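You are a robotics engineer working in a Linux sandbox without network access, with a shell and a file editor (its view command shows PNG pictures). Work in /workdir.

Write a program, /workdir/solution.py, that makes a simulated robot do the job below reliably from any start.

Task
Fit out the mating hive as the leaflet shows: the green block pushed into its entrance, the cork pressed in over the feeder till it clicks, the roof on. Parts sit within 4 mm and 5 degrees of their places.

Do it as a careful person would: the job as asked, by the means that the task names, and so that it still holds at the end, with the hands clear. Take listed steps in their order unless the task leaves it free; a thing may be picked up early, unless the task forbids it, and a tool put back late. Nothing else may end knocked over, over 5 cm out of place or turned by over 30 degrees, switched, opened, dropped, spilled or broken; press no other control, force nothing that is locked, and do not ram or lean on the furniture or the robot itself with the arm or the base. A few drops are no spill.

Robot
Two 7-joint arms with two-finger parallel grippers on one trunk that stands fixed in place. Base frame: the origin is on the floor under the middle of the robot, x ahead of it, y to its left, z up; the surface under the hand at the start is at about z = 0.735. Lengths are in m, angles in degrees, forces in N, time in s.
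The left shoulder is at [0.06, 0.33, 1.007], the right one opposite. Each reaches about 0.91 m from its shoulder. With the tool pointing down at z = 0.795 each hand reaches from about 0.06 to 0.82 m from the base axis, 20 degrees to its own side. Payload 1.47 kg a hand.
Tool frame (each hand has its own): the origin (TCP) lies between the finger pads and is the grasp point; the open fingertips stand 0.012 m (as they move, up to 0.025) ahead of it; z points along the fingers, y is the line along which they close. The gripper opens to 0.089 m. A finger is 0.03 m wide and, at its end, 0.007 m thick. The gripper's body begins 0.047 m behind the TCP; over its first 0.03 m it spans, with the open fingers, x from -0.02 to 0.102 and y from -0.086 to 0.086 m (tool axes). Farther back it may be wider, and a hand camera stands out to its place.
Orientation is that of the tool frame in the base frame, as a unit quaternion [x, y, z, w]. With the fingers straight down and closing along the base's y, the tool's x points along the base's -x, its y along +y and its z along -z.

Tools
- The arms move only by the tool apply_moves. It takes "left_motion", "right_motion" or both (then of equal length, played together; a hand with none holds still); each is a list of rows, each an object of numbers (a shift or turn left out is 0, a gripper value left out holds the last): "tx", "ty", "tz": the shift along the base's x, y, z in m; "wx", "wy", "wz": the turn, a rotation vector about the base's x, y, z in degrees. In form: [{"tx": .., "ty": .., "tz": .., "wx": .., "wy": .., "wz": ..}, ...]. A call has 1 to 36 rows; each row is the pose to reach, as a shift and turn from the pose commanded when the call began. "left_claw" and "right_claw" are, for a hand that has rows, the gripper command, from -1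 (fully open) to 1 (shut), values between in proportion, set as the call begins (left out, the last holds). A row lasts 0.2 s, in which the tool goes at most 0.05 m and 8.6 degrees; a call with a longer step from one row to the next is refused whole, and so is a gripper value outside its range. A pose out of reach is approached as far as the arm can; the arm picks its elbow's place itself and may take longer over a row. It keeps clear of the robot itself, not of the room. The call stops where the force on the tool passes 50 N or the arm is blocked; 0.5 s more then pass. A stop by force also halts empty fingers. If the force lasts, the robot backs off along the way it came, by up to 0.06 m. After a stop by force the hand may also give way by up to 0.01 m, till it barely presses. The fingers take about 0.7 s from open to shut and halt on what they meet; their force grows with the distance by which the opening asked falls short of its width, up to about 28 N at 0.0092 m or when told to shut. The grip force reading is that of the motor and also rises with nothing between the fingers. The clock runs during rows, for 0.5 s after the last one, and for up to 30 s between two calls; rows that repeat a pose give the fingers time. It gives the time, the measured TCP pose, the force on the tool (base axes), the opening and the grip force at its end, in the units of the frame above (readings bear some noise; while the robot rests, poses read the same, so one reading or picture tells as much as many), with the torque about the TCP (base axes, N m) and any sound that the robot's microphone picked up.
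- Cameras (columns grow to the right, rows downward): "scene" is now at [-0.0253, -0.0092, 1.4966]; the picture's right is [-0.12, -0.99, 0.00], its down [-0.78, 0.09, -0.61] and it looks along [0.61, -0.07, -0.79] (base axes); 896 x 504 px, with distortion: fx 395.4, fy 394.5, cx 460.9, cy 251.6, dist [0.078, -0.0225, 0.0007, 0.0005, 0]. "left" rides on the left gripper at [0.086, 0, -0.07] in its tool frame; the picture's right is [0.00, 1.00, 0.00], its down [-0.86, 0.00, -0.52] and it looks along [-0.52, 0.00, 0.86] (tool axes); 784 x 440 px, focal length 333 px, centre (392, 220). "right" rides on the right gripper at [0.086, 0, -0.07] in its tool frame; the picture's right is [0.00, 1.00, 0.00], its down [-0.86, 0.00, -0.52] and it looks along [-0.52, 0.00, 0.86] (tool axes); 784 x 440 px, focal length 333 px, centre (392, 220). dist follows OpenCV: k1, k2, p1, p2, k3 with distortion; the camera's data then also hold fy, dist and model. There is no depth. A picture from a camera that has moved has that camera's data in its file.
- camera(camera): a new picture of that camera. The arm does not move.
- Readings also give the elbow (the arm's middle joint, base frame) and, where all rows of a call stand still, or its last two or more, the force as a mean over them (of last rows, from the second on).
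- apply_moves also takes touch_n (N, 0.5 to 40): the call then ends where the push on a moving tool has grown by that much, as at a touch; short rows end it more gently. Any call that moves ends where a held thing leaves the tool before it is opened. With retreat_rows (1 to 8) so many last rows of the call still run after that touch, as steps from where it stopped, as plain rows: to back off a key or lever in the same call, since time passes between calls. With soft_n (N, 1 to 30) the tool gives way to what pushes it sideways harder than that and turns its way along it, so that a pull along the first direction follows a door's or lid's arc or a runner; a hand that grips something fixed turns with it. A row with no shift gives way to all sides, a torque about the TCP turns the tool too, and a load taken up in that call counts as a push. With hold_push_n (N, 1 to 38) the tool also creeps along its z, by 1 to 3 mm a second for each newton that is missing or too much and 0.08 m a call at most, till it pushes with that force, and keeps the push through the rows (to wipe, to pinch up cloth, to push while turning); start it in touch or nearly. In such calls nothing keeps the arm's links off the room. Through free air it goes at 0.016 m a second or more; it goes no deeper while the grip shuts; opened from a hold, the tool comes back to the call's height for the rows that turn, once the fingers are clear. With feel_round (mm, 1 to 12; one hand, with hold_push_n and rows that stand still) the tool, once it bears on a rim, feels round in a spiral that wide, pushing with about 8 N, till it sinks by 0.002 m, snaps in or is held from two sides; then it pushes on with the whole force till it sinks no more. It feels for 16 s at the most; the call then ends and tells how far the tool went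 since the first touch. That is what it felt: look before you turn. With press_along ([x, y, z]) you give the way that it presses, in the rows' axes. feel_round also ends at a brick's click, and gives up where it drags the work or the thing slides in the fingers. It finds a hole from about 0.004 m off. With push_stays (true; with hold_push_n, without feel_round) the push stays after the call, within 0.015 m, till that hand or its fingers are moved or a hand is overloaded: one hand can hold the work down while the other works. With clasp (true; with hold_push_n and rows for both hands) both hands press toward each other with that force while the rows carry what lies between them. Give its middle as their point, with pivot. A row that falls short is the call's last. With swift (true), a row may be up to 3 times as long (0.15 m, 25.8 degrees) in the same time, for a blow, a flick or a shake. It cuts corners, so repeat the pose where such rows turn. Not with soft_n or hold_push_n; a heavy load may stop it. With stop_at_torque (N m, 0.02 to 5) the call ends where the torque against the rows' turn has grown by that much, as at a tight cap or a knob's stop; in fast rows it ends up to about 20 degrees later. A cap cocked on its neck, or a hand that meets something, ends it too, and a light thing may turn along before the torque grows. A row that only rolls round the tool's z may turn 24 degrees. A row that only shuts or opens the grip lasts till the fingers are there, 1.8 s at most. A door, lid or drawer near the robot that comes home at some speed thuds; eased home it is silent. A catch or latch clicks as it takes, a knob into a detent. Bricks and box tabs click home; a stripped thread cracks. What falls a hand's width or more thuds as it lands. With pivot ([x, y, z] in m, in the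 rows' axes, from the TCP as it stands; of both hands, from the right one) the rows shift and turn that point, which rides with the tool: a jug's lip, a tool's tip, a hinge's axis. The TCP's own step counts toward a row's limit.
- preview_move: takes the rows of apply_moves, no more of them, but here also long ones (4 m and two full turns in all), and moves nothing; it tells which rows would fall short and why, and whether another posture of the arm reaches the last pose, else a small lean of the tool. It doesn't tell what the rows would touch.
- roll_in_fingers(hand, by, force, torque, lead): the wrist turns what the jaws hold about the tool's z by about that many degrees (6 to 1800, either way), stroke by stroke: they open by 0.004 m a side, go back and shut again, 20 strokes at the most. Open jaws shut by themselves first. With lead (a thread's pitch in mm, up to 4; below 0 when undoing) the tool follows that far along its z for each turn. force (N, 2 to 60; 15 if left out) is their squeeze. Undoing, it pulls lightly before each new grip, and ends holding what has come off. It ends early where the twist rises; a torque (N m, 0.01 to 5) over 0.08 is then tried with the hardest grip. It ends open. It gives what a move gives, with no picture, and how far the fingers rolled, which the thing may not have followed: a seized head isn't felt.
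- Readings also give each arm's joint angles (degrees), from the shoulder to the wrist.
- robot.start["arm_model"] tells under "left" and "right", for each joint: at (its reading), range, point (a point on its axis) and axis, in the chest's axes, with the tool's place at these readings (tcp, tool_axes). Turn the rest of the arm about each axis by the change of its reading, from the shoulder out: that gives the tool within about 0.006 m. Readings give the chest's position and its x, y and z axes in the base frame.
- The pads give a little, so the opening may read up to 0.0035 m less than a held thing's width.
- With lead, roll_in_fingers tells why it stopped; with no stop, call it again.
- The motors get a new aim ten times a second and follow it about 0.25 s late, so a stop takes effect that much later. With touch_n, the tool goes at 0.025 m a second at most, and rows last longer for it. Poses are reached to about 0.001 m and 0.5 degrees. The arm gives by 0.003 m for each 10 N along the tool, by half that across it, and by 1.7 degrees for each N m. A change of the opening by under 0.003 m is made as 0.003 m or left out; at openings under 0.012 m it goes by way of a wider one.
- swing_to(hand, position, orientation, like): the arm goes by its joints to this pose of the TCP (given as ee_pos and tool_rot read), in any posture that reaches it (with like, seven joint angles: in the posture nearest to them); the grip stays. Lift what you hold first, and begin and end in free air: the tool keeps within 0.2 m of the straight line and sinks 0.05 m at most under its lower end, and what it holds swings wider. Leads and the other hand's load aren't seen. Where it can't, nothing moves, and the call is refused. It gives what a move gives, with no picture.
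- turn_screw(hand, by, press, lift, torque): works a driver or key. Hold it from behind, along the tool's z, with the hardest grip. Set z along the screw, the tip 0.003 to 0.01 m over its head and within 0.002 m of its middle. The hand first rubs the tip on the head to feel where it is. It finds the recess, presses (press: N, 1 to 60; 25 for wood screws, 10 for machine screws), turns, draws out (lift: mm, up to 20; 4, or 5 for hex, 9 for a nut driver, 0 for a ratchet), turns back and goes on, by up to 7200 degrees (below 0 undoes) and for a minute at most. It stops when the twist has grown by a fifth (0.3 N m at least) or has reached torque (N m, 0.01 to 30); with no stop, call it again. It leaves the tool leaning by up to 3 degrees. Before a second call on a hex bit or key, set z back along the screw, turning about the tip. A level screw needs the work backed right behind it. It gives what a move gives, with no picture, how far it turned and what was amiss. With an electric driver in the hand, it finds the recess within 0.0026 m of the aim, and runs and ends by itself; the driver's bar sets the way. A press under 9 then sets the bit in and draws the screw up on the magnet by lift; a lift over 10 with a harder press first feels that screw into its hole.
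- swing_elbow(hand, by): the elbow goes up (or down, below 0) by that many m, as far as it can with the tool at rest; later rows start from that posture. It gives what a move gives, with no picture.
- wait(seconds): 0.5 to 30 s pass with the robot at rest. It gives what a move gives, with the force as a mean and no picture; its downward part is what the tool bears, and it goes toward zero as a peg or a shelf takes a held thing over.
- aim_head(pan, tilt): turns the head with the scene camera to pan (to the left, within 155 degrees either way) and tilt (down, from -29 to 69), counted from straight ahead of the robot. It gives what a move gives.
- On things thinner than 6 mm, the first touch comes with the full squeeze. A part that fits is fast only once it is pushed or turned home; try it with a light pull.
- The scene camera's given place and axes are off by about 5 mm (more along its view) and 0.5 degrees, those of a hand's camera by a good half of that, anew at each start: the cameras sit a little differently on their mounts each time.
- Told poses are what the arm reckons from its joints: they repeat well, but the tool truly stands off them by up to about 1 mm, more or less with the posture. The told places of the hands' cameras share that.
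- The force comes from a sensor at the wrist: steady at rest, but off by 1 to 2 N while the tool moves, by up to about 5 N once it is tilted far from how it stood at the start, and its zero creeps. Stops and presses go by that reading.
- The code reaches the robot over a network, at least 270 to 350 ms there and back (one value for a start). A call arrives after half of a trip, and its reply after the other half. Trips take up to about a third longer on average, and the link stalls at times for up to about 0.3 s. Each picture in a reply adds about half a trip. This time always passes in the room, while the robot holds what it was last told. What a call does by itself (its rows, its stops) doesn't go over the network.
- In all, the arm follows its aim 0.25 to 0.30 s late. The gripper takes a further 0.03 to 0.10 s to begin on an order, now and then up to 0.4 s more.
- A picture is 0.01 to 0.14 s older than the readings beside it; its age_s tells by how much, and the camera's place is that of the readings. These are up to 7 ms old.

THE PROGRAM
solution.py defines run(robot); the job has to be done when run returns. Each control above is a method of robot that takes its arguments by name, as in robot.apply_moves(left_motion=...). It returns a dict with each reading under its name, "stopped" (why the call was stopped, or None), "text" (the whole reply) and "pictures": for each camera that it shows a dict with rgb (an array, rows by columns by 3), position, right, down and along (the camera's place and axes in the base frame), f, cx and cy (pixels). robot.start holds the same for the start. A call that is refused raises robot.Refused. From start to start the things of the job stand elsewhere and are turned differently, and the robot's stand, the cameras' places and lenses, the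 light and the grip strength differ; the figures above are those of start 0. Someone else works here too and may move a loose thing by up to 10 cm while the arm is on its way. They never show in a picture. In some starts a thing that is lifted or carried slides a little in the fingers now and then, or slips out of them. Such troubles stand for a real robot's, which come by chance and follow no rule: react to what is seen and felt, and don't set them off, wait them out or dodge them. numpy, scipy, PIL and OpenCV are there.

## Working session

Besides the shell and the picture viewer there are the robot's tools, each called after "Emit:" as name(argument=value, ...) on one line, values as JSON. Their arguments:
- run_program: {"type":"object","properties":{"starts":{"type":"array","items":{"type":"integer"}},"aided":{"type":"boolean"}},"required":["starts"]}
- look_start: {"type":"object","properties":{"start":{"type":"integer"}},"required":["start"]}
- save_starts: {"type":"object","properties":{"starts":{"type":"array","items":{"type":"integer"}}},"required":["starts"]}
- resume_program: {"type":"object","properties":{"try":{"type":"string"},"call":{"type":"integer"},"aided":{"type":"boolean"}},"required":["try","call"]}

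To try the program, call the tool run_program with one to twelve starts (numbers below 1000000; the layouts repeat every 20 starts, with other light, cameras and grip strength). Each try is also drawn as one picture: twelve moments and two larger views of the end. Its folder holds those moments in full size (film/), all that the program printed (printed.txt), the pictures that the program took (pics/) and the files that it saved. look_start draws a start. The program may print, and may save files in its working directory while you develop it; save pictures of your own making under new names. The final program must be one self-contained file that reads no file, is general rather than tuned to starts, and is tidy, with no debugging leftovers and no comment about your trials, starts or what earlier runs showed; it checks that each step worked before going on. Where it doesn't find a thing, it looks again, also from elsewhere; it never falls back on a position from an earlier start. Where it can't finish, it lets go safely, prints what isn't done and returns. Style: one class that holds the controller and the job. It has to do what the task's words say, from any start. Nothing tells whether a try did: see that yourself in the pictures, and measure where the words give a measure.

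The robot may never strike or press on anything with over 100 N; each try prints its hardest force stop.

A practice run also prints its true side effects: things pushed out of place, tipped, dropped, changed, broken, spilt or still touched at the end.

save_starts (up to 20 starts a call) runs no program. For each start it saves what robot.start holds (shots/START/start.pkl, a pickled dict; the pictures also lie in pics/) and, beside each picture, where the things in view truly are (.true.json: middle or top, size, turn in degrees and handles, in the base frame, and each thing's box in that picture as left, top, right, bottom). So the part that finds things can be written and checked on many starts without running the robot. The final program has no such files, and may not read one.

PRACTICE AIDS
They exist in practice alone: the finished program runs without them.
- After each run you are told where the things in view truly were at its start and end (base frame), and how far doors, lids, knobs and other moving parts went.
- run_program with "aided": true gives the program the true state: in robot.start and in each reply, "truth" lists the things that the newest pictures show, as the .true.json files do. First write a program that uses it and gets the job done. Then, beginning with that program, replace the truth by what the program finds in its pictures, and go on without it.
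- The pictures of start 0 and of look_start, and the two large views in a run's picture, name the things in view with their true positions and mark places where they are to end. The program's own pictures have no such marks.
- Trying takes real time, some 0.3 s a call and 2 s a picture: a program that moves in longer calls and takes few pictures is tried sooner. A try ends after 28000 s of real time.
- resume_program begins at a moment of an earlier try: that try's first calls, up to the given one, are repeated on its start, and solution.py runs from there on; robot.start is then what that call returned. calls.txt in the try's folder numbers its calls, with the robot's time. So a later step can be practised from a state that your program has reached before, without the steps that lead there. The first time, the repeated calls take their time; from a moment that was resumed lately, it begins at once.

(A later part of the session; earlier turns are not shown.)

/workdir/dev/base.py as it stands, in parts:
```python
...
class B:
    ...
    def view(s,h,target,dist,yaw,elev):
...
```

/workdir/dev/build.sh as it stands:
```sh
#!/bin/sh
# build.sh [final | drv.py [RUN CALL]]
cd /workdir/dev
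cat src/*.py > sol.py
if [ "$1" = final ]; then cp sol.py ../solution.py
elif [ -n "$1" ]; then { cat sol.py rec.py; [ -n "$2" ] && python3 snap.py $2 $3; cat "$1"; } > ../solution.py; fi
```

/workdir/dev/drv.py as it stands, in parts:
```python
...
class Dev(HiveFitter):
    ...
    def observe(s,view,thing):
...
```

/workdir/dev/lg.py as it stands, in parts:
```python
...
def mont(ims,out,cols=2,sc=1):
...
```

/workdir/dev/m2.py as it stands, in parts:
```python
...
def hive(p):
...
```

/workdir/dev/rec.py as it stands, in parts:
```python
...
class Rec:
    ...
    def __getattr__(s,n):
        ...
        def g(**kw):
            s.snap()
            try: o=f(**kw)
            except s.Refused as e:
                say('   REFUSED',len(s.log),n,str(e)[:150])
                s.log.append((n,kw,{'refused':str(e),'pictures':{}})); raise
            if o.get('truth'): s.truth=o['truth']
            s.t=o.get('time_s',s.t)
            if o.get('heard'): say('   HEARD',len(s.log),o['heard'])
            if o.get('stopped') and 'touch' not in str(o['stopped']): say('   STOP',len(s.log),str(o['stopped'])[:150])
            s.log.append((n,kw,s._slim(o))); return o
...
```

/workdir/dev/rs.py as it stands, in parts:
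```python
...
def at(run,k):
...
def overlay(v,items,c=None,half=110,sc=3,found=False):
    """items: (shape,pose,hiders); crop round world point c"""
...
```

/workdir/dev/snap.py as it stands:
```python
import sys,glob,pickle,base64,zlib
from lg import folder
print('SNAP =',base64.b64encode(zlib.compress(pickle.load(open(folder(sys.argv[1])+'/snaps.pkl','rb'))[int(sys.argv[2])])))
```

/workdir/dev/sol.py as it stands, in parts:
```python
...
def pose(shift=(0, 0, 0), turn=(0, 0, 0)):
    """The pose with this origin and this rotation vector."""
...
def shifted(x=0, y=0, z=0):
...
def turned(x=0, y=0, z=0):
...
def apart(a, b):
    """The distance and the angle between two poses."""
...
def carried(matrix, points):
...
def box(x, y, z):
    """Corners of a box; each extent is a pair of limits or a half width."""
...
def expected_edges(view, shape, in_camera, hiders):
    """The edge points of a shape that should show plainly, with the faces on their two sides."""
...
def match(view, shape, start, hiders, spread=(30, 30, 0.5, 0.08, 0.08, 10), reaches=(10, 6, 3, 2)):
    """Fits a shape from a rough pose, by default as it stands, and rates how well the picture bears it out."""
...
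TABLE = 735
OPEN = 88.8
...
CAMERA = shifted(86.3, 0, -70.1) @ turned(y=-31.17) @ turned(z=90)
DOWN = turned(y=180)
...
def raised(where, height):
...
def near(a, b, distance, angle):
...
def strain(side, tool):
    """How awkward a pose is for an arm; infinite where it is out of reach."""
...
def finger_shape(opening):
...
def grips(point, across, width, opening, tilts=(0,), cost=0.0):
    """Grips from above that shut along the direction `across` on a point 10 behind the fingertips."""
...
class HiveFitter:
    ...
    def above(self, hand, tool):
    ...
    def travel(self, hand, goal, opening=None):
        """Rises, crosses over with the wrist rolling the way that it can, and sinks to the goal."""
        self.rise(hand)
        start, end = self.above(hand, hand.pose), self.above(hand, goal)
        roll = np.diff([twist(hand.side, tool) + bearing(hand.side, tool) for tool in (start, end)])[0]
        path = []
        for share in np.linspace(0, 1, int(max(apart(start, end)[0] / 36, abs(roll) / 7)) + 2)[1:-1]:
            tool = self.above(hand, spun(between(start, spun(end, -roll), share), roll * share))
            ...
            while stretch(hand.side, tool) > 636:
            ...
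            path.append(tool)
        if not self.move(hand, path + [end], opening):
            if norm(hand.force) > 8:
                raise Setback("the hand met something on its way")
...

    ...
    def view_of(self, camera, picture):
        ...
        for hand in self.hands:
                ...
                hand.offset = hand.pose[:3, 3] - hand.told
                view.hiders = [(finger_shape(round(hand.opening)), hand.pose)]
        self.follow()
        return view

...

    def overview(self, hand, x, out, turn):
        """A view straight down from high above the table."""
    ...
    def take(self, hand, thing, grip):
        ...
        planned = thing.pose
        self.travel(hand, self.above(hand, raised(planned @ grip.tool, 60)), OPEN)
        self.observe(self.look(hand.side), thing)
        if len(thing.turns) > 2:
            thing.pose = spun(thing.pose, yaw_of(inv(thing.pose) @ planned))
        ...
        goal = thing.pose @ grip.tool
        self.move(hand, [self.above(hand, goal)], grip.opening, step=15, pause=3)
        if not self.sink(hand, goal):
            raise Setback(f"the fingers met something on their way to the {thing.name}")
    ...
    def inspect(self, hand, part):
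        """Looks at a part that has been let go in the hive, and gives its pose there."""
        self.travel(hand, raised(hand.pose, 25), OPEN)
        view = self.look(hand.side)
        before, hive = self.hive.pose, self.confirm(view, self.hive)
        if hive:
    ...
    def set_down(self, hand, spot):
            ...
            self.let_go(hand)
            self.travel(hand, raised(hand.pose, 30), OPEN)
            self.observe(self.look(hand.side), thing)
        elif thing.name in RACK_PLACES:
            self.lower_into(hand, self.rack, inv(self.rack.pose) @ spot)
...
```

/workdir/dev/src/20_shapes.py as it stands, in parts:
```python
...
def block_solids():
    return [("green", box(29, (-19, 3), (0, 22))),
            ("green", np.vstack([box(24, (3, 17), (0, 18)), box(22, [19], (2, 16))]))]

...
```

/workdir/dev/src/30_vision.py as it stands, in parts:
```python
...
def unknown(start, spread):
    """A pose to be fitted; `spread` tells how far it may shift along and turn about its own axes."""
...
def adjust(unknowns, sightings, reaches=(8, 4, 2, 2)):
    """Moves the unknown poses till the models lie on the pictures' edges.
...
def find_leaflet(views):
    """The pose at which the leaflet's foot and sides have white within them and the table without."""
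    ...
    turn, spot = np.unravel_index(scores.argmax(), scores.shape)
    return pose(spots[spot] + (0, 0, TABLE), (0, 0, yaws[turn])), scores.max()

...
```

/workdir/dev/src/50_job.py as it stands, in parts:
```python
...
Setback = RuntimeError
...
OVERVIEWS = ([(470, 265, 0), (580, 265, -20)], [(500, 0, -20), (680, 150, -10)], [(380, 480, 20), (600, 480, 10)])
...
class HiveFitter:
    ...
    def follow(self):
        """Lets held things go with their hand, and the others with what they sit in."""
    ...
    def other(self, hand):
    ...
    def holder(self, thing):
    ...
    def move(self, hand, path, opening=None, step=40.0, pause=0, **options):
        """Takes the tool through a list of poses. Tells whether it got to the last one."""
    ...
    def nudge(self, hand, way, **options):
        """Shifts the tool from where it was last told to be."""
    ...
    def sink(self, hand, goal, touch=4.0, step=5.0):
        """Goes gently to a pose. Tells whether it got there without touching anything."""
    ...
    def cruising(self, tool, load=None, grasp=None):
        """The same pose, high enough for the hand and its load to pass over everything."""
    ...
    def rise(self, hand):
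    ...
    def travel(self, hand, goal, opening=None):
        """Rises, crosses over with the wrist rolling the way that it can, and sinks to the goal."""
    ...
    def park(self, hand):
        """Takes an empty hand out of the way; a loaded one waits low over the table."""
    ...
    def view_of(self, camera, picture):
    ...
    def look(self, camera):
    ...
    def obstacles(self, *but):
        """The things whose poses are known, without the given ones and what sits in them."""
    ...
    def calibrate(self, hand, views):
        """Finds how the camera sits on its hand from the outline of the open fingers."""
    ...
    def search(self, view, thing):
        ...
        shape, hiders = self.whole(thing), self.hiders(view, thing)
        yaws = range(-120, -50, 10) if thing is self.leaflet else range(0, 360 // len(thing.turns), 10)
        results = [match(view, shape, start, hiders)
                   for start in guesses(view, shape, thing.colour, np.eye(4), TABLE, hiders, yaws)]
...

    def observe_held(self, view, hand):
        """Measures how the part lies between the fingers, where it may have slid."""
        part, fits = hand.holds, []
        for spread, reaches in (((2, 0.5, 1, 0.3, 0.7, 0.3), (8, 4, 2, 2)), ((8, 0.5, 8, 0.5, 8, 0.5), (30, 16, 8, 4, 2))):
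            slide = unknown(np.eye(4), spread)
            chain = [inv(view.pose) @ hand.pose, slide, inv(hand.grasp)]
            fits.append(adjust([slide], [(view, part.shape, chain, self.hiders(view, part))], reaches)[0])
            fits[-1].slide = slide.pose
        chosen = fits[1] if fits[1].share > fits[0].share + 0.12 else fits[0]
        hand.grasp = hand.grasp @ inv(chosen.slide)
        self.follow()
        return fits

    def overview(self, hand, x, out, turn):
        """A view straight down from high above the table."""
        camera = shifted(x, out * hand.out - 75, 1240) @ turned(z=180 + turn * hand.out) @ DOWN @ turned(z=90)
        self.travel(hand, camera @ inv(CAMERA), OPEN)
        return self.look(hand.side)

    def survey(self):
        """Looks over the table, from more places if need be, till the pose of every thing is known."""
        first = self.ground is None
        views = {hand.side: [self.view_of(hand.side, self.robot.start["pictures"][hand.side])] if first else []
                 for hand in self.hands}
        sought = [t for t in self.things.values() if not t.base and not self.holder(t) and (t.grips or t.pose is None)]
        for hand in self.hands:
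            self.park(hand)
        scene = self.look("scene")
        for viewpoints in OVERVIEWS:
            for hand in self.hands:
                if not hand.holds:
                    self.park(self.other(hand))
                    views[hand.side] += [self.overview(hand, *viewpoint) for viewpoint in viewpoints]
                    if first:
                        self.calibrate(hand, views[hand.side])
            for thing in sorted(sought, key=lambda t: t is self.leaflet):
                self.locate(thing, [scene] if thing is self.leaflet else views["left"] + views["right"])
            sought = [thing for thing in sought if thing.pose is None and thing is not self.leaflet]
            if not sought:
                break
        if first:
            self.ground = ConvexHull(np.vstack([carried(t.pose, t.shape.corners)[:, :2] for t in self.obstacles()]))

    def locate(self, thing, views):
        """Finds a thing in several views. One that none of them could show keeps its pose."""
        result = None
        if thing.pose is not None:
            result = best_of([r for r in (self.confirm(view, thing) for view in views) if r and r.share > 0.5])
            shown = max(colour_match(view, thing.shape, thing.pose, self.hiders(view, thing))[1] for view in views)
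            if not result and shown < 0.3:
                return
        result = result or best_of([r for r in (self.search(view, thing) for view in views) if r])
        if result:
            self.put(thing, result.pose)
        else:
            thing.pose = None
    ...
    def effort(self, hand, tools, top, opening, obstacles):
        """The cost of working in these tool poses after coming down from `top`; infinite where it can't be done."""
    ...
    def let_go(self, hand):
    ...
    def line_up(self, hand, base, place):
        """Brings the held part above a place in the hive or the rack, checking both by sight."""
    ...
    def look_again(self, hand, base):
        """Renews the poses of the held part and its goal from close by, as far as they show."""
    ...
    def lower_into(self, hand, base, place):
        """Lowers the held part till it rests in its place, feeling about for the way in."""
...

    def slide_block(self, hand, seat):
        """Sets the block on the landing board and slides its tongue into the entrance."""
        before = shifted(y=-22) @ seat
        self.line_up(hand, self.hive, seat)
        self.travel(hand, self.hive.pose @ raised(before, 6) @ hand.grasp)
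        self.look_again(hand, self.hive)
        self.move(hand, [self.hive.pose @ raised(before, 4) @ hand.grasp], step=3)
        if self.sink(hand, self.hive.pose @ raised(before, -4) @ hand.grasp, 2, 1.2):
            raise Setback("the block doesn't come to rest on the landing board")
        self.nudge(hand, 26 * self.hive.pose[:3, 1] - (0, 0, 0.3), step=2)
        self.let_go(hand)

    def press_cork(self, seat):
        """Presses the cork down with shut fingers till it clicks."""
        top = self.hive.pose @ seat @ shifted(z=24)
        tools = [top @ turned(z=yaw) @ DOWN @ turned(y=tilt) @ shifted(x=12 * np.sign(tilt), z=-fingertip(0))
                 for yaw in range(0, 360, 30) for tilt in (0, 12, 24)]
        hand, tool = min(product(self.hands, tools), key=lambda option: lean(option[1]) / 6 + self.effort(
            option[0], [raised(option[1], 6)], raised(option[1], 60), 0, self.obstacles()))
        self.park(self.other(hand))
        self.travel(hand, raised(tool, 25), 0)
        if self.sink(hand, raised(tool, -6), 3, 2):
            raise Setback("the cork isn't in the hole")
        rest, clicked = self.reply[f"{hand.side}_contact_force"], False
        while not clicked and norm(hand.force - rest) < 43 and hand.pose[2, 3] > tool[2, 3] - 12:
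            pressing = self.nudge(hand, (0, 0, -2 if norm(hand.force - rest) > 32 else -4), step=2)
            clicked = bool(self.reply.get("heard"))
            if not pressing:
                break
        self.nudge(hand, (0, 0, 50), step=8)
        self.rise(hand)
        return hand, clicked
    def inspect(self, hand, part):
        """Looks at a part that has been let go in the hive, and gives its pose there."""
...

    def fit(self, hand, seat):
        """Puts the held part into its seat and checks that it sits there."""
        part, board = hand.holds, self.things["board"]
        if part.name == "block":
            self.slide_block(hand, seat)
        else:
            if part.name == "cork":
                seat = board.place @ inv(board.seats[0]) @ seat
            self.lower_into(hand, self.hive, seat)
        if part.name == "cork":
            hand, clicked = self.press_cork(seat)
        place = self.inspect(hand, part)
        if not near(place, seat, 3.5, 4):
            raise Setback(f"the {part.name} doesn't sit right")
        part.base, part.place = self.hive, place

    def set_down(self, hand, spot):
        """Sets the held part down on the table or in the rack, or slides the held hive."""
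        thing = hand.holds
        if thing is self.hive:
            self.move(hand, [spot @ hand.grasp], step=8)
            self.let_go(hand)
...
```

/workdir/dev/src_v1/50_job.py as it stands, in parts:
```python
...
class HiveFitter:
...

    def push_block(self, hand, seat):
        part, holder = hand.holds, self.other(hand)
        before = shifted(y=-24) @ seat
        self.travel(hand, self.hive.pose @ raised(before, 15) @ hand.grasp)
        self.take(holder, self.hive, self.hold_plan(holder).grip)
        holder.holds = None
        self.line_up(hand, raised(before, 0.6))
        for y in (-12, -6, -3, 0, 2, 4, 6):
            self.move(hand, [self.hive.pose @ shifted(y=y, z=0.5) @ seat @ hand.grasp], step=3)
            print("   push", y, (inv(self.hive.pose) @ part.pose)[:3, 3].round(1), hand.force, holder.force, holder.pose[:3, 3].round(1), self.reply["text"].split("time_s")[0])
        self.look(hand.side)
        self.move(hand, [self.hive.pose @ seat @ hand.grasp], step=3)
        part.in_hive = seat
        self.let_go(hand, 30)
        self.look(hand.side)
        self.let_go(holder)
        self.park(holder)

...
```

```bash
cd /workdir/dev; python3 - <<'E'
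import re
def sub(p,a,b):
    s=open(p).read();assert a in s,a;open(p,'w').write(s.replace(a,b))
def between(p,a,b,new):
    s=open(p).read();i=s.index(a);j=s.index(b,i);open(p,'w').write(s[:i]+new+s[j:])
sub('src/30_vision.py','''    return pose(spots[spot] + (0, 0, TABLE), (0, 0, yaws[turn])), scores.max()''',
'''    return pose(spots[spot] + (0, 0, TABLE), (0, 0, yaws[turn])) if scores.max() > 15 else None''')
sub('src/20_shapes.py','''    return [("green", box(29, (-19, 3), (0, 22))),
            ("green", np.vstack([box(24, (3, 17), (0, 18)), box(22, [19], (2, 16))]))]''',
'''    return [("green", np.vstack([box(29, (-19, 3), (0.9, 21.1)), box(29, (-18.1, 2.1), (0, 22))])),
            ("green", np.vstack([box(24, (2, 17.5), (0, 18)), box(22, [19], (1.5, 16.5))]))]''')
J='src/50_job.py'
between(J,'    def observe_held','    def overview','''    def observe_held(self, view, hand):
        """Measures how the part lies between the fingers, where it may have slid.

        A slide shows in the edges that run from finger to finger; all edges then tell how it leans.
        """
        shape, hiders = hand.holds.shape, self.hiders(view, hand.holds)
        crossing = np.abs(shape.tangents @ hand.grasp[:3, 1]) > 0.7
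        ends = Record(**{**vars(shape), "points": shape.points[crossing], "tangents": shape.tangents[crossing]})

        def fitted(edges, grasp, spread, reaches):
            slide = unknown(np.eye(4), np.maximum(spread, 0.01))
            result = adjust([slide], [(view, edges, [inv(view.pose) @ hand.pose, slide, inv(grasp)], hiders)], reaches)[0]
            result.grasp = grasp @ inv(slide.pose)
            return result

        little = fitted(ends, hand.grasp, (1, 0, 1, 0, 0.5, 0), (6, 3, 2))
        much = fitted(ends, hand.grasp, (8, 0, 8, 0, 8, 0), (30, 16, 8, 4, 2))
        chosen = much if much.share > little.share + 0.25 else little
        hand.grasp = fitted(shape, chosen.grasp, (0, 0.5, 0, 0.3, 0, 0.3), (4, 2)).grasp
        self.follow()
        return little, much

''')
between(J,'    def survey','    def locate','''    def survey(self):
        """Looks over the table, from more places if need be, till the pose of every thing is known."""
        first = self.ground is None
        for hand in self.hands:
            self.park(hand)
        scene = self.look("scene")
        views = {hand.side: [self.view_of(hand.side, self.robot.start["pictures"][hand.side])] if first else []
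                 for hand in self.hands}
        sought = [t for t in self.things.values() if t is not self.leaflet and not t.base and not self.holder(t)
                  and (t.grips or t.pose is None)]
        for viewpoints in OVERVIEWS:
            for hand in self.hands:
                if not hand.holds:
                    self.park(self.other(hand))
                    views[hand.side] += [self.overview(hand, *viewpoint) for viewpoint in viewpoints]
                    if first:
                        self.calibrate(hand, views[hand.side])
            for thing in sought:
                self.locate(thing, views["left"] + views["right"])
            sought = [thing for thing in sought if thing.pose is None]
            if not sought:
                break
        if self.leaflet.pose is None:
            self.locate_leaflet([scene] + views["left"] + views["right"])
        if first:
            self.ground = ConvexHull(np.vstack([carried(t.pose, t.shape.corners)[:, :2] for t in self.obstacles()]))

    def locate_leaflet(self, views):
        rough = find_leaflet(views)
        if rough is not None:
            sheet = unknown(rough, (15, 15, 0.1, 0.1, 0.1, 3))
            adjust([sheet], [(view, self.leaflet.shape, [inv(view.pose), sheet], self.hiders(view)) for view in views],
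                   (14, 8, 4))
            self.leaflet.pose = sheet.pose

''')
sub(J,'''        yaws = range(-120, -50, 10) if thing is self.leaflet else range(0, 360 // len(thing.turns), 10)
''','''        yaws = range(0, 360 // len(thing.turns), 10)
''')
between(J,'    def slide_block','    def press_cork','''    def slide_block(self, hand, seat):
        """Sets the block on the landing board and slides its tongue into the entrance."""
        before = shifted(y=-22) @ seat
        self.line_up(hand, self.hive, seat)
        self.travel(hand, self.hive.pose @ raised(before, 6) @ hand.grasp)
        self.look_again(hand, self.hive)
        self.move(hand, [self.hive.pose @ raised(before, 4) @ hand.grasp], step=3)
        if self.sink(hand, self.hive.pose @ raised(before, -6) @ hand.grasp, 2, 1.2):
            raise Setback("the block doesn't come to rest on the landing board")
        self.nudge(hand, 20 * self.hive.pose[:3, 1], step=2)
        self.let_go(hand)

    def push_block(self, seat):
        """Pushes the block home from behind with shut fingers. Gives the hand that did it."""
        block = self.things["block"]
        gap = (seat - inv(self.hive.pose) @ block.pose)[1, 3]
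        ends = [self.hive.pose @ seat @ grip.tool for grip in grips((0, -33, 17), 0, 0, 0, (0, -8, -16, -22, 15, 30))]
        back = pose(-(gap + 8) * self.hive.pose[:3, 1])
        cost, hand, end = min(((self.effort(hand, [end, back @ end], self.cruising(back @ end), 0, self.obstacles(block)),
                                hand, end) for hand, end in product(self.hands, ends)), key=lambda option: option[0])
        if cost == np.inf:
            raise Setback("there is no room behind the block")
        self.park(self.other(hand))
        self.travel(hand, back @ end, 0)
        self.move(hand, [end], step=1.5)
        self.nudge(hand, -6 * self.hive.pose[:3, 1], step=3)
        self.rise(hand)
        block.pose = self.hive.pose @ seat
        return hand

''')
between(J,'    def fit(self','    def set_down','''    def fit(self, hand, seat):
        """Puts the held part into its seat and checks that it sits there."""
        part, board = hand.holds, self.things["board"]
        if part.name == "block":
            self.slide_block(hand, seat)
        else:
            if part.name == "cork":
                seat = board.place @ inv(board.seats[0]) @ seat
            self.lower_into(hand, self.hive, seat)
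        if part.name == "cork":
            hand, clicked = self.press_cork(seat)
        place = self.inspect(hand, part)
        for _ in range(3 * (part.name == "block")):
            if near(place, seat, 1.5, 3) or abs((place - seat)[0, 3]) > 5:
                break
            place = self.inspect(self.push_block(seat), part)
        if not near(place, seat, 3.5, 4 if len(part.turns) < 3 else 181):
            raise Setback(f"the {part.name} doesn't sit right")
        part.base, part.place = self.hive, place

''')
sub('rec.py',"if o.get('stopped') and 'touch' not in str(o['stopped'])","if o.get('stopped') and 'as much as was asked' not in str(o['stopped'])")
E
./build.sh drv.py
```

```text
(no output)
```

Emit:
run_program(starts=[18,9], aided=true)

```text
start 18: the program ran to its end; ended at 329 s after 139 calls; force stops 0; side effects: none; picture: runs/010_start18/film.png
truly, at the start (base frame, m): hive box middle [0.46, -0.132, 0.798], turned -89.0 degrees; wax frame middle [0.48, 0.194, 0.801], turned -90.0 degrees; wax frame middle [0.48, 0.152, 0.801], turned -90.0 degrees; wax frame middle [0.48, 0.11, 0.801], turned -90.0 degrees; wax frame middle [0.48, 0.068, 0.801], turned -90.0 degrees; queen excluder middle [0.48, 0.022, 0.796], turned -90.0 degrees; feeder tub middle [0.268, 0.187, 0.786], turned -138.0 degrees; entrance block middle [0.528, 0.275, 0.746], turned 138.0 degrees; crown board middle [0.268, -0.184, 0.747], turned -91.0 degrees; hive roof middle [0.453, -0.491, 0.776], turned 41.0 degrees; cork middle [0.344, 0.022, 0.747], turned 95.0 degrees; hive leaflet middle [0.735, -0.282, 0.868], turned -89.0 degrees
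truly, at the end (base frame, m): hive box middle [0.462, -0.133, 0.798], turned -89.0 degrees; wax frame middle [0.48, 0.194, 0.801], turned -90.0 degrees; wax frame middle [0.48, 0.152, 0.801], turned -90.0 degrees; wax frame middle [0.48, 0.11, 0.801], turned -90.0 degrees; wax frame middle [0.48, 0.068, 0.801], turned -90.0 degrees; queen excluder middle [0.48, 0.022, 0.796], turned -90.0 degrees; feeder tub middle [0.268, 0.187, 0.786], turned -138.0 degrees; entrance block middle [0.41, -0.098, 0.758], turned -89.0 degrees; crown board middle [0.268, -0.184, 0.747], turned -91.0 degrees; hive roof middle [0.453, -0.491, 0.776], turned 41.0 degrees; cork middle [0.344, 0.022, 0.747], turned 95.0 degrees; hive leaflet middle [0.735, -0.282, 0.868], turned -89.0 degrees
failed

start 9: the program ran to its end; ended at 361 s after 151 calls; force stops 0; side effects: none; picture: runs/010_start9/film.png
truly, at the start (base frame, m): hive box middle [0.458, -0.287, 0.798], turned -97.0 degrees; wax frame middle [0.48, 0.144, 0.801], turned -90.0 degrees; wax frame middle [0.48, 0.102, 0.801], turned -90.0 degrees; wax frame middle [0.48, 0.06, 0.801], turned -90.0 degrees; wax frame middle [0.48, 0.018, 0.801], turned -90.0 degrees; queen excluder middle [0.48, -0.028, 0.796], turned -90.0 degrees; feeder tub middle [0.333, 0.175, 0.786], turned 153.0 degrees; entrance block middle [0.363, -0.038, 0.746], turned 80.0 degrees; crown board middle [0.268, -0.24, 0.747], turned -84.0 degrees; hive roof middle [0.596, -0.559, 0.776], turned -18.0 degrees; cork middle [0.301, 0.085, 0.747], turned -108.0 degrees; hive leaflet middle [0.714, -0.184, 0.868], turned -102.0 degrees
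truly, at the end (base frame, m): hive box middle [0.462, -0.288, 0.798], turned -97.0 degrees; wax frame middle [0.48, 0.144, 0.801], turned -90.0 degrees; wax frame middle [0.48, 0.102, 0.801], turned -90.0 degrees; wax frame middle [0.48, 0.06, 0.801], turned -90.0 degrees; wax frame middle [0.48, 0.018, 0.801], turned -90.0 degrees; queen excluder middle [0.48, -0.028, 0.796], turned -90.0 degrees; feeder tub middle [0.333, 0.175, 0.786], turned 153.0 degrees; entrance block middle [0.415, -0.248, 0.758], turned -97.0 degrees; crown board middle [0.268, -0.24, 0.747], turned -84.0 degrees; hive roof middle [0.596, -0.559, 0.776], turned -18.0 degrees; cork middle [0.301, 0.085, 0.747], turned -108.0 degrees
failed
```

```bash
cd /workdir/runs; cut -c1-230 010_start18/dev.txt | head -16; tail -3 010_start18/dev.txt; cut -c1-200 010_start9/dev.txt | sed -n 8,22p
```

```text
16 t42 survey cpu 22 hive err -1.4 -0.6 -0.3 yaw 0.2 tilt 0; rack no truth; leaflet err 0.4 4.6 -0.5 yaw -0.1 tilt 0; block err 0.3 -0.2 -0.0 yaw -0.1 tilt 0; feeder err 0.8 0.0 -0.2 yaw 0.4 tilt 0; board err -1.3 -1.4 -0.1 yaw 0.
16 t42 PLAN block : block left lean 8 cost 1.2  cpu 0
   19 t70 obs block moved 0.5 0.3 sh 0.89 col 0.92 n 130 err 0.1 -0.7 -0.1 yaw 0.2 tilt 0
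   22 t82 took w58.0 [-0.6  1.2  3.1]
   26 t93 held [-0.5 -0.2 -0.2 | -0.0 0.1 0.1] 0.73/64 0.85/75 w58.0 err 1.2 -0.3 0.1 yaw 0.3 tilt 0
   26 t93 obs hive moved 2.3 0.2 sh 0.93 col 0.96 n 576 err 0.7 -0.5 0.6 yaw 0.0 tilt 0
   29 t102 held [0.1 -0.1 0.2 | 0.0 0.0 -0.0] 0.48/42 0.52/47 w58.0 err 1.4 -0.5 0.2 yaw -0.0 tilt 0
   32 t108 let go at [-34.3 -73.9 13.2 | 0.4 0.0 0.2] [-1.6  0.4  3. ]
   37 t114 inspect [-35.1 -74.8 12.5 | 0.4 0.0 -0.0] err 0.2 -0.5 1.1 yaw -0.1 tilt 0 | hive err 0.6 0.2 0.6 yaw -0.1 tilt 0
!! SETBACK 46 the block didn't stay in the hive
77 t204 survey cpu 2 hive err 0.4 0.2 0.5 yaw -0.1 tilt 0; rack no truth; leaflet err 0.4 4.6 -0.5 yaw -0.1 tilt 0; block None; feeder err 0.5 0.3 -0.2 yaw 0.4 tilt 0; board err 0.5 -0.8 -0.1 yaw 0.6 tilt 0; cork err -1.1 -1.2 -0.
!! SETBACK 77 the block can't be found
108 t268 survey cpu 2 hive err 0.4 0.3 0.7 yaw -0.2 tilt 0; rack no truth; leaflet err 0.4 4.6 -0.5 yaw -0.1 tilt 0; block None; feeder err -2.2 0.8 -0.2 yaw -0.0 tilt 0; board err 0.6 -0.8 -0.2 yaw 0.6 tilt 0; cork err 1.0 0.2 -0
!! SETBACK 108 the block can't be found
139 t328 survey cpu 2 hive err 0.8 0.5 0.6 yaw -0.1 tilt 0; rack no truth; leaflet err 0.4 4.6 -0.5 yaw -0.1 tilt 0; block None; feeder err -2.0 1.3 -0.2 yaw 0.0 tilt 0; board err -0.7 -0.7 -0.2 yaw 0.7 tilt 0; cork err 0.7 0.5 -0
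!! SETBACK 139 the block can't be found
    raise Setback(f"the {missing[0]} can't be found")
<run_path>.Setback: the block can't be found

   32 t108 obs block moved 0.8 0.1 sh 0.94 col 0.96 n 137 err 0.0 0.9 -0.3 yaw 0.1 tilt 0
   35 t119 took w58.0 [ 0.3  0.1 -0.1]
   38 t124 held [-0.1 0.2 -0.1 | -0.0 -0.2 -0.0] 0.94/83 0.85/75 w58.0 err 0.7 1.4 0.0 yaw 0.1 tilt 1
   38 t124 obs hive moved 3.6 0.1 sh 0.96 col 0.97 n 602 err -0.0 1.7 0.2 yaw 0.2 tilt 0
   41 t132 held [0.3 0.1 -0.1 | 0.0 -0.1 -0.0] 0.66/58 0.63/57 w58.0 err 1.0 1.6 0.2 yaw 0.1 tilt 0
   44 t139 let go at [-34.0 -72.8 13.5 | 0.4 0.1 0.1] [-0.7 -1.5  1.9]
   49 t146 inspect [-33.8 -76.9 12.4 | 0.6 0.1 0.3] err 0.1 0.8 0.4 yaw 0.1 tilt 0 | hive err 0.5 1.1 -0.0 yaw -0.2 tilt 0
!! SETBACK 58 the block didn't stay in the hive
89 t234 survey cpu 3 hive err 2.4 -1.8 1.4 yaw -0.4 tilt 0; rack no truth; leaflet no truth; block None; feeder err -0.7 0.1 -0.2 yaw -0.3 tilt 0; board err 2.8 -1.2 -0.1 yaw -0.5 tilt 0; cork err 3.2
!! SETBACK 89 the block can't be found
120 t298 survey cpu 3 hive err 2.1 -1.8 1.6 yaw -0.3 tilt 0; rack no truth; leaflet no truth; block None; feeder err -1.1 -0.1 -0.3 yaw -0.3 tilt 0; board err 2.6 -1.3 -0.1 yaw -0.5 tilt 0; cork err 3
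!! SETBACK 120 the block can't be found
151 t361 survey cpu 2 hive err 2.2 -1.9 1.6 yaw -0.3 tilt 0; rack no truth; leaflet no truth; block None; feeder err -0.7 -0.5 -0.3 yaw -0.3 tilt 0; board err 2.5 -1.6 -0.1 yaw -0.5 tilt 0; cork err 3
!! SETBACK 151 the block can't be found
Traceback (most recent call last):
```

```bash
cd /workdir/dev; python3 calls.py 10.18 37 46 | cut -c1-170; cat > x.py <<'E'
from rs import *
ims=[]
for run,k in (('10.18',37),('10.18',46),('10.9',58)):
    J,v=at(run,k);p=J.things['block']
    ims.append(overlay(v,[(p.shape,p.pose,J.hiders(v,p))],carried(p.pose,p.shape.middle),(110,90),2.4))
    for spread, reaches in (((1.5, 1.5, 1, 0.7, 0.7, 1), (6, 3, 2)), ((8, 8, 5, 4, 4, 5), (20, 10, 5, 2))):
        r=match(v,p.shape,p.pose,J.hiders(v,p),spread,reaches);print(r.share,r.count,r.expected,r.colour,r.shown)
mont(ims,'a.png',3,1)
E
python3 x.py
```

```text
37 camera camera=left 
38 apply_moves left_claw=-1.0 Lx24 [-51.5 579.9 139.4 -10.9   1.3 165. ] -> t120.9 [ 334.9  482.5 1067.5] F[ 0.3 -0.1 -0.1] w88.7 
39 apply_moves left_claw=-1.0 Lx2 [-4.3 48.3 11.7 -0.1 -0.6 13.8] -> t122.2 [ 330.1  531.1 1079.6] F[0.2 0.3 0.6] w88.7 
40 apply_moves right_claw=1.0 Rx13 [  35.3  430.7 -175.2   -0.1    0.     0.9] -> t126.5 [ 364.7 -101.8  905.4] F[0.  0.  0.4] w0.0 
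41 apply_moves touch_n=4.0 Rx26 [   0.     0.  -126.4   -0.    -0.    -0. ] -> t133.4 [ 364.8 -100.9  779.1] F[0.  0.3 0.2] w0.0 
42 apply_moves Rx8 [11.6  0.2 -0.  -0.  -0.  -0. ] -> t135.9 [ 376.  -100.8  779.7] F[-0.4  0.2  0.4] w0.0 
43 apply_moves Rx2 [-6.  -0.1  0.  -0.  -0.  -0. ] -> t137.1 [ 370.  -100.9  779.4] F[-0.2  0.4  0.4] w0.0 
44 apply_moves Rx7 [  0.    0.  126.4  -0.   -0.   -0. ] -> t139.4 [ 370.6 -101.2  905.6] F[0.1 0.1 0.3] w0.0 
45 apply_moves right_claw=-1.0 Rx1 [-0.  -0.4 25.1  0.2 -0.2 -0.2] -> t140.5 [ 370.3 -101.7  930.8] F[0.  0.4 0.1] w81.9 
46 camera camera=right 
0.6071428571428571 68 112 0.6980851899549407 0.8169717138103162
0.594059405940594 60 101 0.7050199200210444 0.8118811881188119
0.0 0 1 0.003030852113160117 0.02708803611738149
0.0 0 0 0.003030852113160117 0.02708803611738149
0.0 0 22 0.0003302664818634639 0.02708803611738149
0.0 0 46 0.002149311884902523 0.08283132530120482
```

View /workdir/pics/a.png

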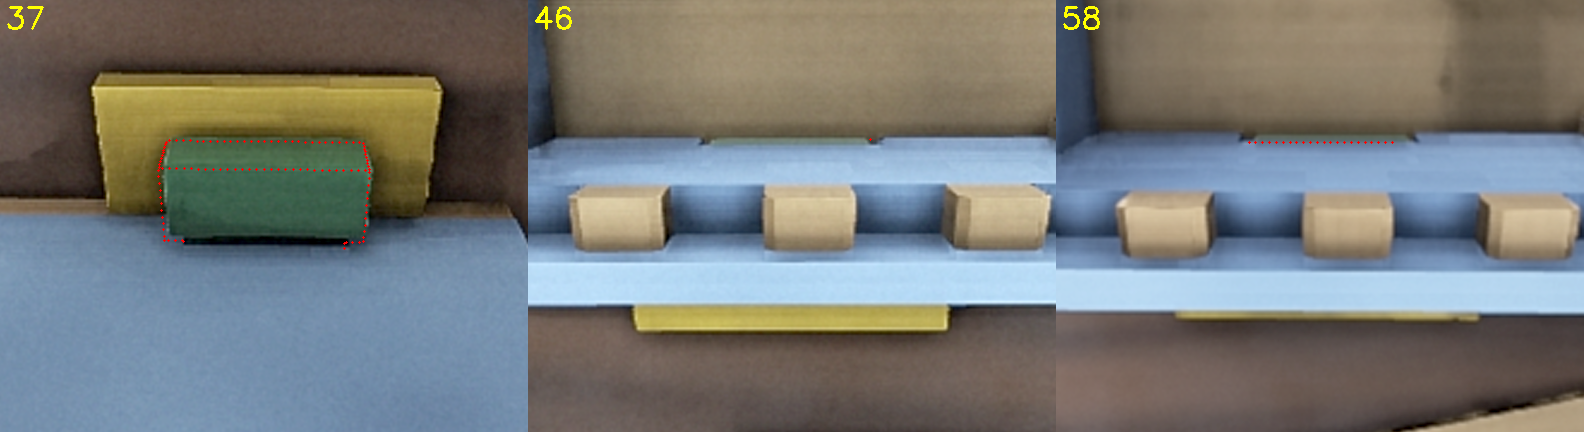

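```bash
cd /workdir/dev; cat > ed.py <<'E'
def sub(p,a,b):
    s=open(p).read();assert s.count(a)==1,(s.count(a),a);open(p,'w').write(s.replace(a,b))
def between(p,a,b,new):
    s=open(p).read();i=s.index(a);j=s.index(b,i);open(p,'w').write(s[:i]+new+s[j:])
G,SH,VI,RE,J=['src/%s.py'%n for n in('10_geometry','20_shapes','30_vision','40_reach','50_job')]
E
python3 - <<'E'
from ed import *
sub(J,'''                view.hiders = [(finger_shape(round(hand.opening)), hand.pose)]
''','''                hand.lens = dict(focal=view.focal, centre=view.centre, size=view.size)
                view.hiders = [(finger_shape(round(hand.opening)), hand.pose)]
''')
sub(J,'''    def overview(self''','''    def look_at(self, hand, thing, tool):
        """A close view of a thing: from above the given pose, unless it shows far better from elsewhere."""
        middle = pose(carried(thing.pose, thing.shape.middle))
        others = [middle @ turned(z=yaw) @ DOWN @ turned(y=tilt) for yaw in range(0, 360, 30) for tilt in (0, 20)]
        tools = [self.cruising(raised(t, 60)) for t in [tool] + sorted(others, key=lambda t: apart(t, tool)[1])]
        tools = [t for t in tools if strain(hand.side, t) < np.inf] or tools
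        counts = []
        for t in tools:
            view = Record(pose=t @ CAMERA, hiders=[(finger_shape(round(OPEN)), t)], **hand.lens)
            edges = expected_edges(view, thing.shape, inv(view.pose) @ thing.pose, self.hiders(view, thing))
            counts.append(len(edges.pixels))
        self.travel(hand, next(t for t, count in zip(tools, counts) if count >= 0.45 * max(counts)), OPEN)
        return self.look(hand.side)

    def overview(self''')
sub(J,'''        self.travel(hand, self.above(hand, raised(planned @ grip.tool, 60)), OPEN)
        self.observe(self.look(hand.side), thing)
''','''        self.observe(self.look_at(hand, thing, planned @ grip.tool), thing)
''')
sub(J,'''        self.move(hand, [self.above(hand, goal)], grip.opening, step=15, pause=3)
''','''        self.travel(hand, self.above(hand, goal), grip.opening)
''')
sub(J,'''        self.travel(hand, raised(hand.pose, 25), OPEN)
        view = self.look(hand.side)
        before''','''        view = self.look_at(hand, part, raised(hand.pose, -35))
        before''')
sub(J,'''            self.travel(hand, raised(hand.pose, 30), OPEN)
            self.observe(self.look(hand.side), thing)
''','''            self.observe(self.look_at(hand, thing, hand.pose), thing)
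''')
between(J,'    def push_block','    def press_cork','''    def push_block(self, hand, seat):
        """Pushes the block home from behind with shut fingers."""
        block = self.things["block"]
        gap = (seat - inv(self.hive.pose) @ block.pose)[1, 3]
        back = pose(-(gap + 8) * self.hive.pose[:3, 1])
        ends = [self.hive.pose @ seat @ grip.tool for grip in grips((0, -33, 17), 0, 0, 0, (0, -8, -16, -22, 15, 30))]
        costs = [apart(end, hand.pose)[1] / 30
                 + self.effort(hand, [end, back @ end], self.cruising(back @ end), 0, self.obstacles(block)) for end in ends]
        if min(costs) == np.inf:
            raise Setback("there is no room behind the block")
        end = ends[np.argmin(costs)]
        self.travel(hand, back @ end, 0)
        self.move(hand, [end], step=1.5)
        self.nudge(hand, -6 * self.hive.pose[:3, 1], step=3)
        block.pose = self.hive.pose @ seat

''')
sub(J,'''            place = self.inspect(self.push_block(seat), part)
''','''            self.push_block(hand, seat)
            place = self.inspect(hand, part)
''')
sub(J,"self.nudge(hand, 20 * self.hive.pose[:3, 1], step=2)","self.nudge(hand, 23 * self.hive.pose[:3, 1] + (0, 0, 0.3), step=2)")
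# fingers need time to reach their opening before the hand goes down
sub(J,'''        if not self.move(hand, path + [end], opening):
''','''        pause = max(0, 3 - len(path)) if opening is not None and abs(opening - hand.opening) > 5 else 0
        if not self.move(hand, path + [end] * (1 + pause), opening):
''')
E
./build.sh drv.py
```

```text
(no output)
```

Emit:
run_program(starts=[18,9], aided=true)

```text
start 18: the program ran to its end; ended at 457 s after 198 calls; force stops 0; side effects: none; picture: runs/011_start18/film.png
truly, at the start (base frame, m): hive box middle [0.46, -0.132, 0.798], turned -89.0 degrees; wax frame middle [0.48, 0.194, 0.801], turned -90.0 degrees; wax frame middle [0.48, 0.152, 0.801], turned -90.0 degrees; wax frame middle [0.48, 0.11, 0.801], turned -90.0 degrees; wax frame middle [0.48, 0.068, 0.801], turned -90.0 degrees; queen excluder middle [0.48, 0.022, 0.796], turned -90.0 degrees; feeder tub middle [0.268, 0.187, 0.786], turned -138.0 degrees; entrance block middle [0.528, 0.275, 0.746], turned 138.0 degrees; crown board middle [0.268, -0.184, 0.747], turned -91.0 degrees; hive roof middle [0.453, -0.491, 0.776], turned 41.0 degrees; cork middle [0.344, 0.022, 0.747], turned 95.0 degrees; hive leaflet middle [0.735, -0.282, 0.868], turned -89.0 degrees
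truly, at the end (base frame, m): hive box middle [0.469, -0.133, 0.798], turned -90.0 degrees; wax frame middle [0.48, 0.194, 0.801], turned -90.0 degrees; wax frame middle [0.489, -0.085, 0.803], turned -90.0 degrees; wax frame middle [0.489, -0.118, 0.803], turned -90.0 degrees; wax frame middle [0.489, -0.152, 0.803], turned -89.0 degrees; queen excluder middle [0.489, -0.178, 0.798], turned -90.0 degrees; feeder tub middle [0.49, -0.21, 0.798], turned 90.0 degrees; entrance block middle [0.418, -0.099, 0.758], turned -90.0 degrees; crown board middle [0.268, -0.184, 0.747], turned -91.0 degrees; hive roof middle [0.453, -0.491, 0.776], turned 41.0 degrees; cork middle [0.344, 0.022, 0.747], turned 95.0 degrees; hive leaflet middle [0.735, -0.282, 0.868], turned -89.0 degrees
failed

start 9: the program ran to its end; ended at 561 s after 241 calls; force stops 0; side effects: none; picture: runs/011_start9/film.png
truly, at the start (base frame, m): hive box middle [0.458, -0.287, 0.798], turned -97.0 degrees; wax frame middle [0.48, 0.144, 0.801], turned -90.0 degrees; wax frame middle [0.48, 0.102, 0.801], turned -90.0 degrees; wax frame middle [0.48, 0.06, 0.801], turned -90.0 degrees; wax frame middle [0.48, 0.018, 0.801], turned -90.0 degrees; queen excluder middle [0.48, -0.028, 0.796], turned -90.0 degrees; feeder tub middle [0.333, 0.175, 0.786], turned 153.0 degrees; entrance block middle [0.363, -0.038, 0.746], turned 80.0 degrees; crown board middle [0.268, -0.24, 0.747], turned -84.0 degrees; hive roof middle [0.596, -0.559, 0.776], turned -18.0 degrees; cork middle [0.301, 0.085, 0.747], turned -108.0 degrees; hive leaflet middle [0.714, -0.184, 0.868], turned -102.0 degrees
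truly, at the end (base frame, m): hive box middle [0.458, -0.287, 0.798], turned -97.0 degrees; entrance block middle [0.412, -0.247, 0.758], turned -97.0 degrees; crown board middle [0.479, -0.289, 0.865], turned -96.0 degrees; hive roof middle [0.596, -0.559, 0.776], turned -18.0 degrees; cork middle [0.47, -0.365, 0.865], turned 147.0 degrees; hive leaflet middle [0.714, -0.184, 0.868], turned -102.0 degrees
failed
```

```bash
cd /workdir/runs; cut -c1-170 011_start18/dev.txt | sed -n '8,200p' | grep -v "survey cpu" | grep -v "^  File\|^    [a-z~^ ]" ; tail -3 011_start18/dev.txt
```

```text
   32 t106 let go at [-34.2 -71.0 13.3 | 0.4 -0.0 -0.1] [-2.1 -2.   2.7]
   37 t113 inspect [-34.5 -78.3 12.7 | 0.4 -0.1 0.5] err 0.1 0.3 1.3 yaw -0.3 tilt 0 | hive err 0.6 0.2 0.6 yaw 0.3 tilt 0
   44 t131 inspect [-33.9 -70.6 11.8 | -0.0 0.1 -0.0] err 0.3 -0.2 0.6 yaw 0.1 tilt 0 | hive err 0.1 0.1 0.8 yaw 0.1 tilt 0
44 t131 PLAN excluder : excluder right lean 0 cost 0.4  cpu 0
   48 t144 obs excluder moved 0.5 0.4 sh 0.87 col 0.31 n 185 err 1.0 0.3 0.7 yaw 0.3 tilt 0
   51 t151 took w4.1 [0.  0.1 0.4]
   54 t156 held [-0.7 -0.0 -0.2 | 0.0 -0.2 -0.1] 0.67/4 0.83/5 w4.1 err 0.0 0.4 0.3 yaw 0.4 tilt 0
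   54 t156 obs hive moved 1.3 0.3 sh 0.88 col 0.85 n 864 err -0.6 -0.2 -0.4 yaw 0.4 tilt 0
   58 t168 let go at [44.9 0.3 115.7 | -0.2 0.2 -0.1] [-0.1  0.   0.6]
   63 t174 inspect [45.4 -2.3 116.0 | 0.1 -0.8 -0.1] err -2.4 -1.1 1.2 yaw 0.3 tilt 0 | hive err -0.5 -0.1 -0.4 yaw 0.4 tilt 0
63 t174 PLAN feeder : feeder right lean 0 cost 0.9  cpu 0
   65 t179 obs feeder moved 1.7 0.2 sh 0.97 col 0.90 n 308 err -0.2 0.9 -0.7 yaw 0.5 tilt 0
   68 t186 took w10.0 [0.  0.2 0.5]
   71 t194 held [-0.7 -0.1 0.8 | -0.1 -0.3 -0.1] 0.76/93 0.76/93 w10.0 err -1.0 -0.4 -1.1 yaw 0.7 tilt 0
   71 t194 obs hive moved 1.5 0.0 sh 0.54 col 0.89 n 160 err -1.5 -1.1 -0.2 yaw 0.4 tilt 0
   75 t207 let go at [75.5 0.8 11.4 | -0.0 0.4 0.2] [ 0.  -0.2  1. ]
   80 t213 inspect [76.2 0.9 11.2 | 0.1 0.4 0.3] err -1.4 -0.5 -1.0 yaw 0.7 tilt 0 | hive err -1.6 -1.1 -0.4 yaw 0.4 tilt 0
80 t213 PLAN frame 1 : frame 1 right lean 0 cost 0.9  cpu 0
   82 t217 obs frame 1 moved 1.4 0.3 sh 0.86 col 0.86 n 215 err -0.5 -0.1 -0.5 yaw 0.2 tilt 0
   85 t224 took w16.0 [-0.3 -0.3  0.4]
   88 t228 held [0.0 -0.0 0.7 | 0.0 -0.1 -0.1] 1.00/21 1.00/21 w16.0 err -0.6 0.2 -1.2 yaw -0.2 tilt 0
   88 t228 obs hive moved 1.5 0.0 sh 0.81 col 0.77 n 839 err -0.6 -0.1 -0.2 yaw 0.4 tilt 0
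   91 t235 held [-0.1 0.0 0.1 | 0.0 -0.0 -0.0] 0.93/14 1.00/15 w16.0 err -0.1 -0.4 -1.4 yaw -0.1 tilt 0
   93 t240 let go at [19.1 -0.1 115.6 | -0.1 -0.0 0.4] [0.4 0.  0.8]
   98 t246 inspect [19.0 0.5 114.8 | -0.3 0.2 0.5] err -0.5 0.5 -1.2 yaw -0.2 tilt 0 | hive err -0.8 0.3 -0.1 yaw 0.3 tilt 0
98 t246 PLAN frame 2 : frame 2 left lean 0 cost 0.8  cpu 0
   101 t255 obs frame 2 moved 0.3 0.1 sh 0.84 col 0.88 n 218 err 0.8 -0.2 -0.1 yaw -0.0 tilt 0
   104 t261 took w16.0 [-0.1  0.1  0.2]
   107 t266 held [-0.4 0.2 -0.2 | 0.4 -0.1 0.1] 0.95/19 0.95/19 w16.0 err 1.2 -0.4 0.3 yaw 0.0 tilt 0
   107 t266 obs hive moved 2.1 0.1 sh 0.80 col 0.79 n 893 err 0.8 -0.6 0.8 yaw 0.2 tilt 0
   110 t272 held [-0.0 0.0 0.1 | -0.0 -0.1 0.0] 0.93/13 0.93/13 w16.0 err 0.6 -0.3 0.3 yaw 0.0 tilt 0
   112 t278 let go at [-15.0 -0.4 115.8 | -0.1 0.1 -0.2] [-0.3  0.3  0.4]
   117 t284 inspect [-14.4 -7.0 116.1 | 0.1 0.1 -0.2] err -6.3 -0.8 0.6 yaw -0.1 tilt 0 | hive err 0.7 -0.3 0.5 yaw 0.2 tilt 0
!! SETBACK 117 the frame 2 doesn't sit right
128 t306 PLAN frame 2 : frame 2 right lean 0 cost 0.9  cpu 0
   130 t313 obs frame 2 moved 2.9 0.2 sh 0.65 col 0.80 n 151 err 0.7 0.8 0.3 yaw 0.3 tilt 0
   133 t320 took w16.0 [ 0.  -0.4  0.7]
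   136 t323 held [-1.3 -0.0 1.1 | 0.0 -0.2 -0.1] 1.00/21 1.00/21 w16.0 err -0.5 0.5 -0.7 yaw 0.6 tilt 0
   136 t323 obs hive moved 1.3 0.2 sh 0.82 col 0.77 n 864 err -0.1 -0.1 -0.1 yaw 0.4 tilt 0
   139 t330 held [-0.0 0.0 0.1 | -0.0 -0.1 0.0] 1.00/15 1.00/15 w16.0 err -0.1 -0.3 -1.0 yaw 0.6 tilt 0
   141 t335 let go at [-15.0 -0.2 116.1 | -0.2 -0.1 0.2] [-0.1 -0.1  1.3]
   146 t341 inspect [-14.8 -0.0 115.0 | -0.2 0.1 0.3] err -0.7 0.4 -1.1 yaw 0.6 tilt 0 | hive err -0.4 0.4 -0.1 yaw 0.3 tilt 0
146 t341 PLAN frame 3 : frame 3 left lean 0 cost 0.8  cpu 0
   149 t350 obs frame 3 moved 0.4 0.1 sh 0.87 col 0.90 n 227 err 0.5 -0.1 0.0 yaw -0.0 tilt 0
   152 t357 took w16.0 [ 0.  -0.1 -0.1]
   155 t362 held [-0.2 0.2 -0.3 | 0.5 -0.1 0.0] 0.95/19 0.95/19 w16.0 err 0.5 -0.2 -0.1 yaw 0.1 tilt 0
   155 t362 obs hive moved 1.9 0.2 sh 0.79 col 0.76 n 938 err 0.9 -0.4 0.8 yaw 0.1 tilt 0
   158 t369 held [-0.0 0.0 0.1 | -0.0 -0.1 0.0] 0.93/13 0.93/13 w16.0 err 0.8 -0.4 -0.3 yaw 0.1 tilt 0
   160 t374 let go at [-48.3 -0.2 115.2 | -0.2 -0.2 -0.1] [0.  0.1 0.2]
   165 t380 inspect [-46.4 -7.3 109.9 | 0.5 -7.7 0.3] err -6.2 -8.3 -4.8 yaw 0.4 tilt 0 | hive err 0.7 -0.3 0.7 yaw 0.1 tilt 0
!! SETBACK 165 the frame 3 doesn't sit right
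!! SETBACK 176 there is no room to fit the frame 3
!! SETBACK 187 there is no room to fit the frame 3
!! SETBACK 198 there is no room to fit the frame 3
Traceback (most recent call last):
<run_path>.Setback: there is no room to fit the frame 3

    raise Setback(f"there is no room to fit the {part.name}")
<run_path>.Setback: there is no room to fit the frame 3
```

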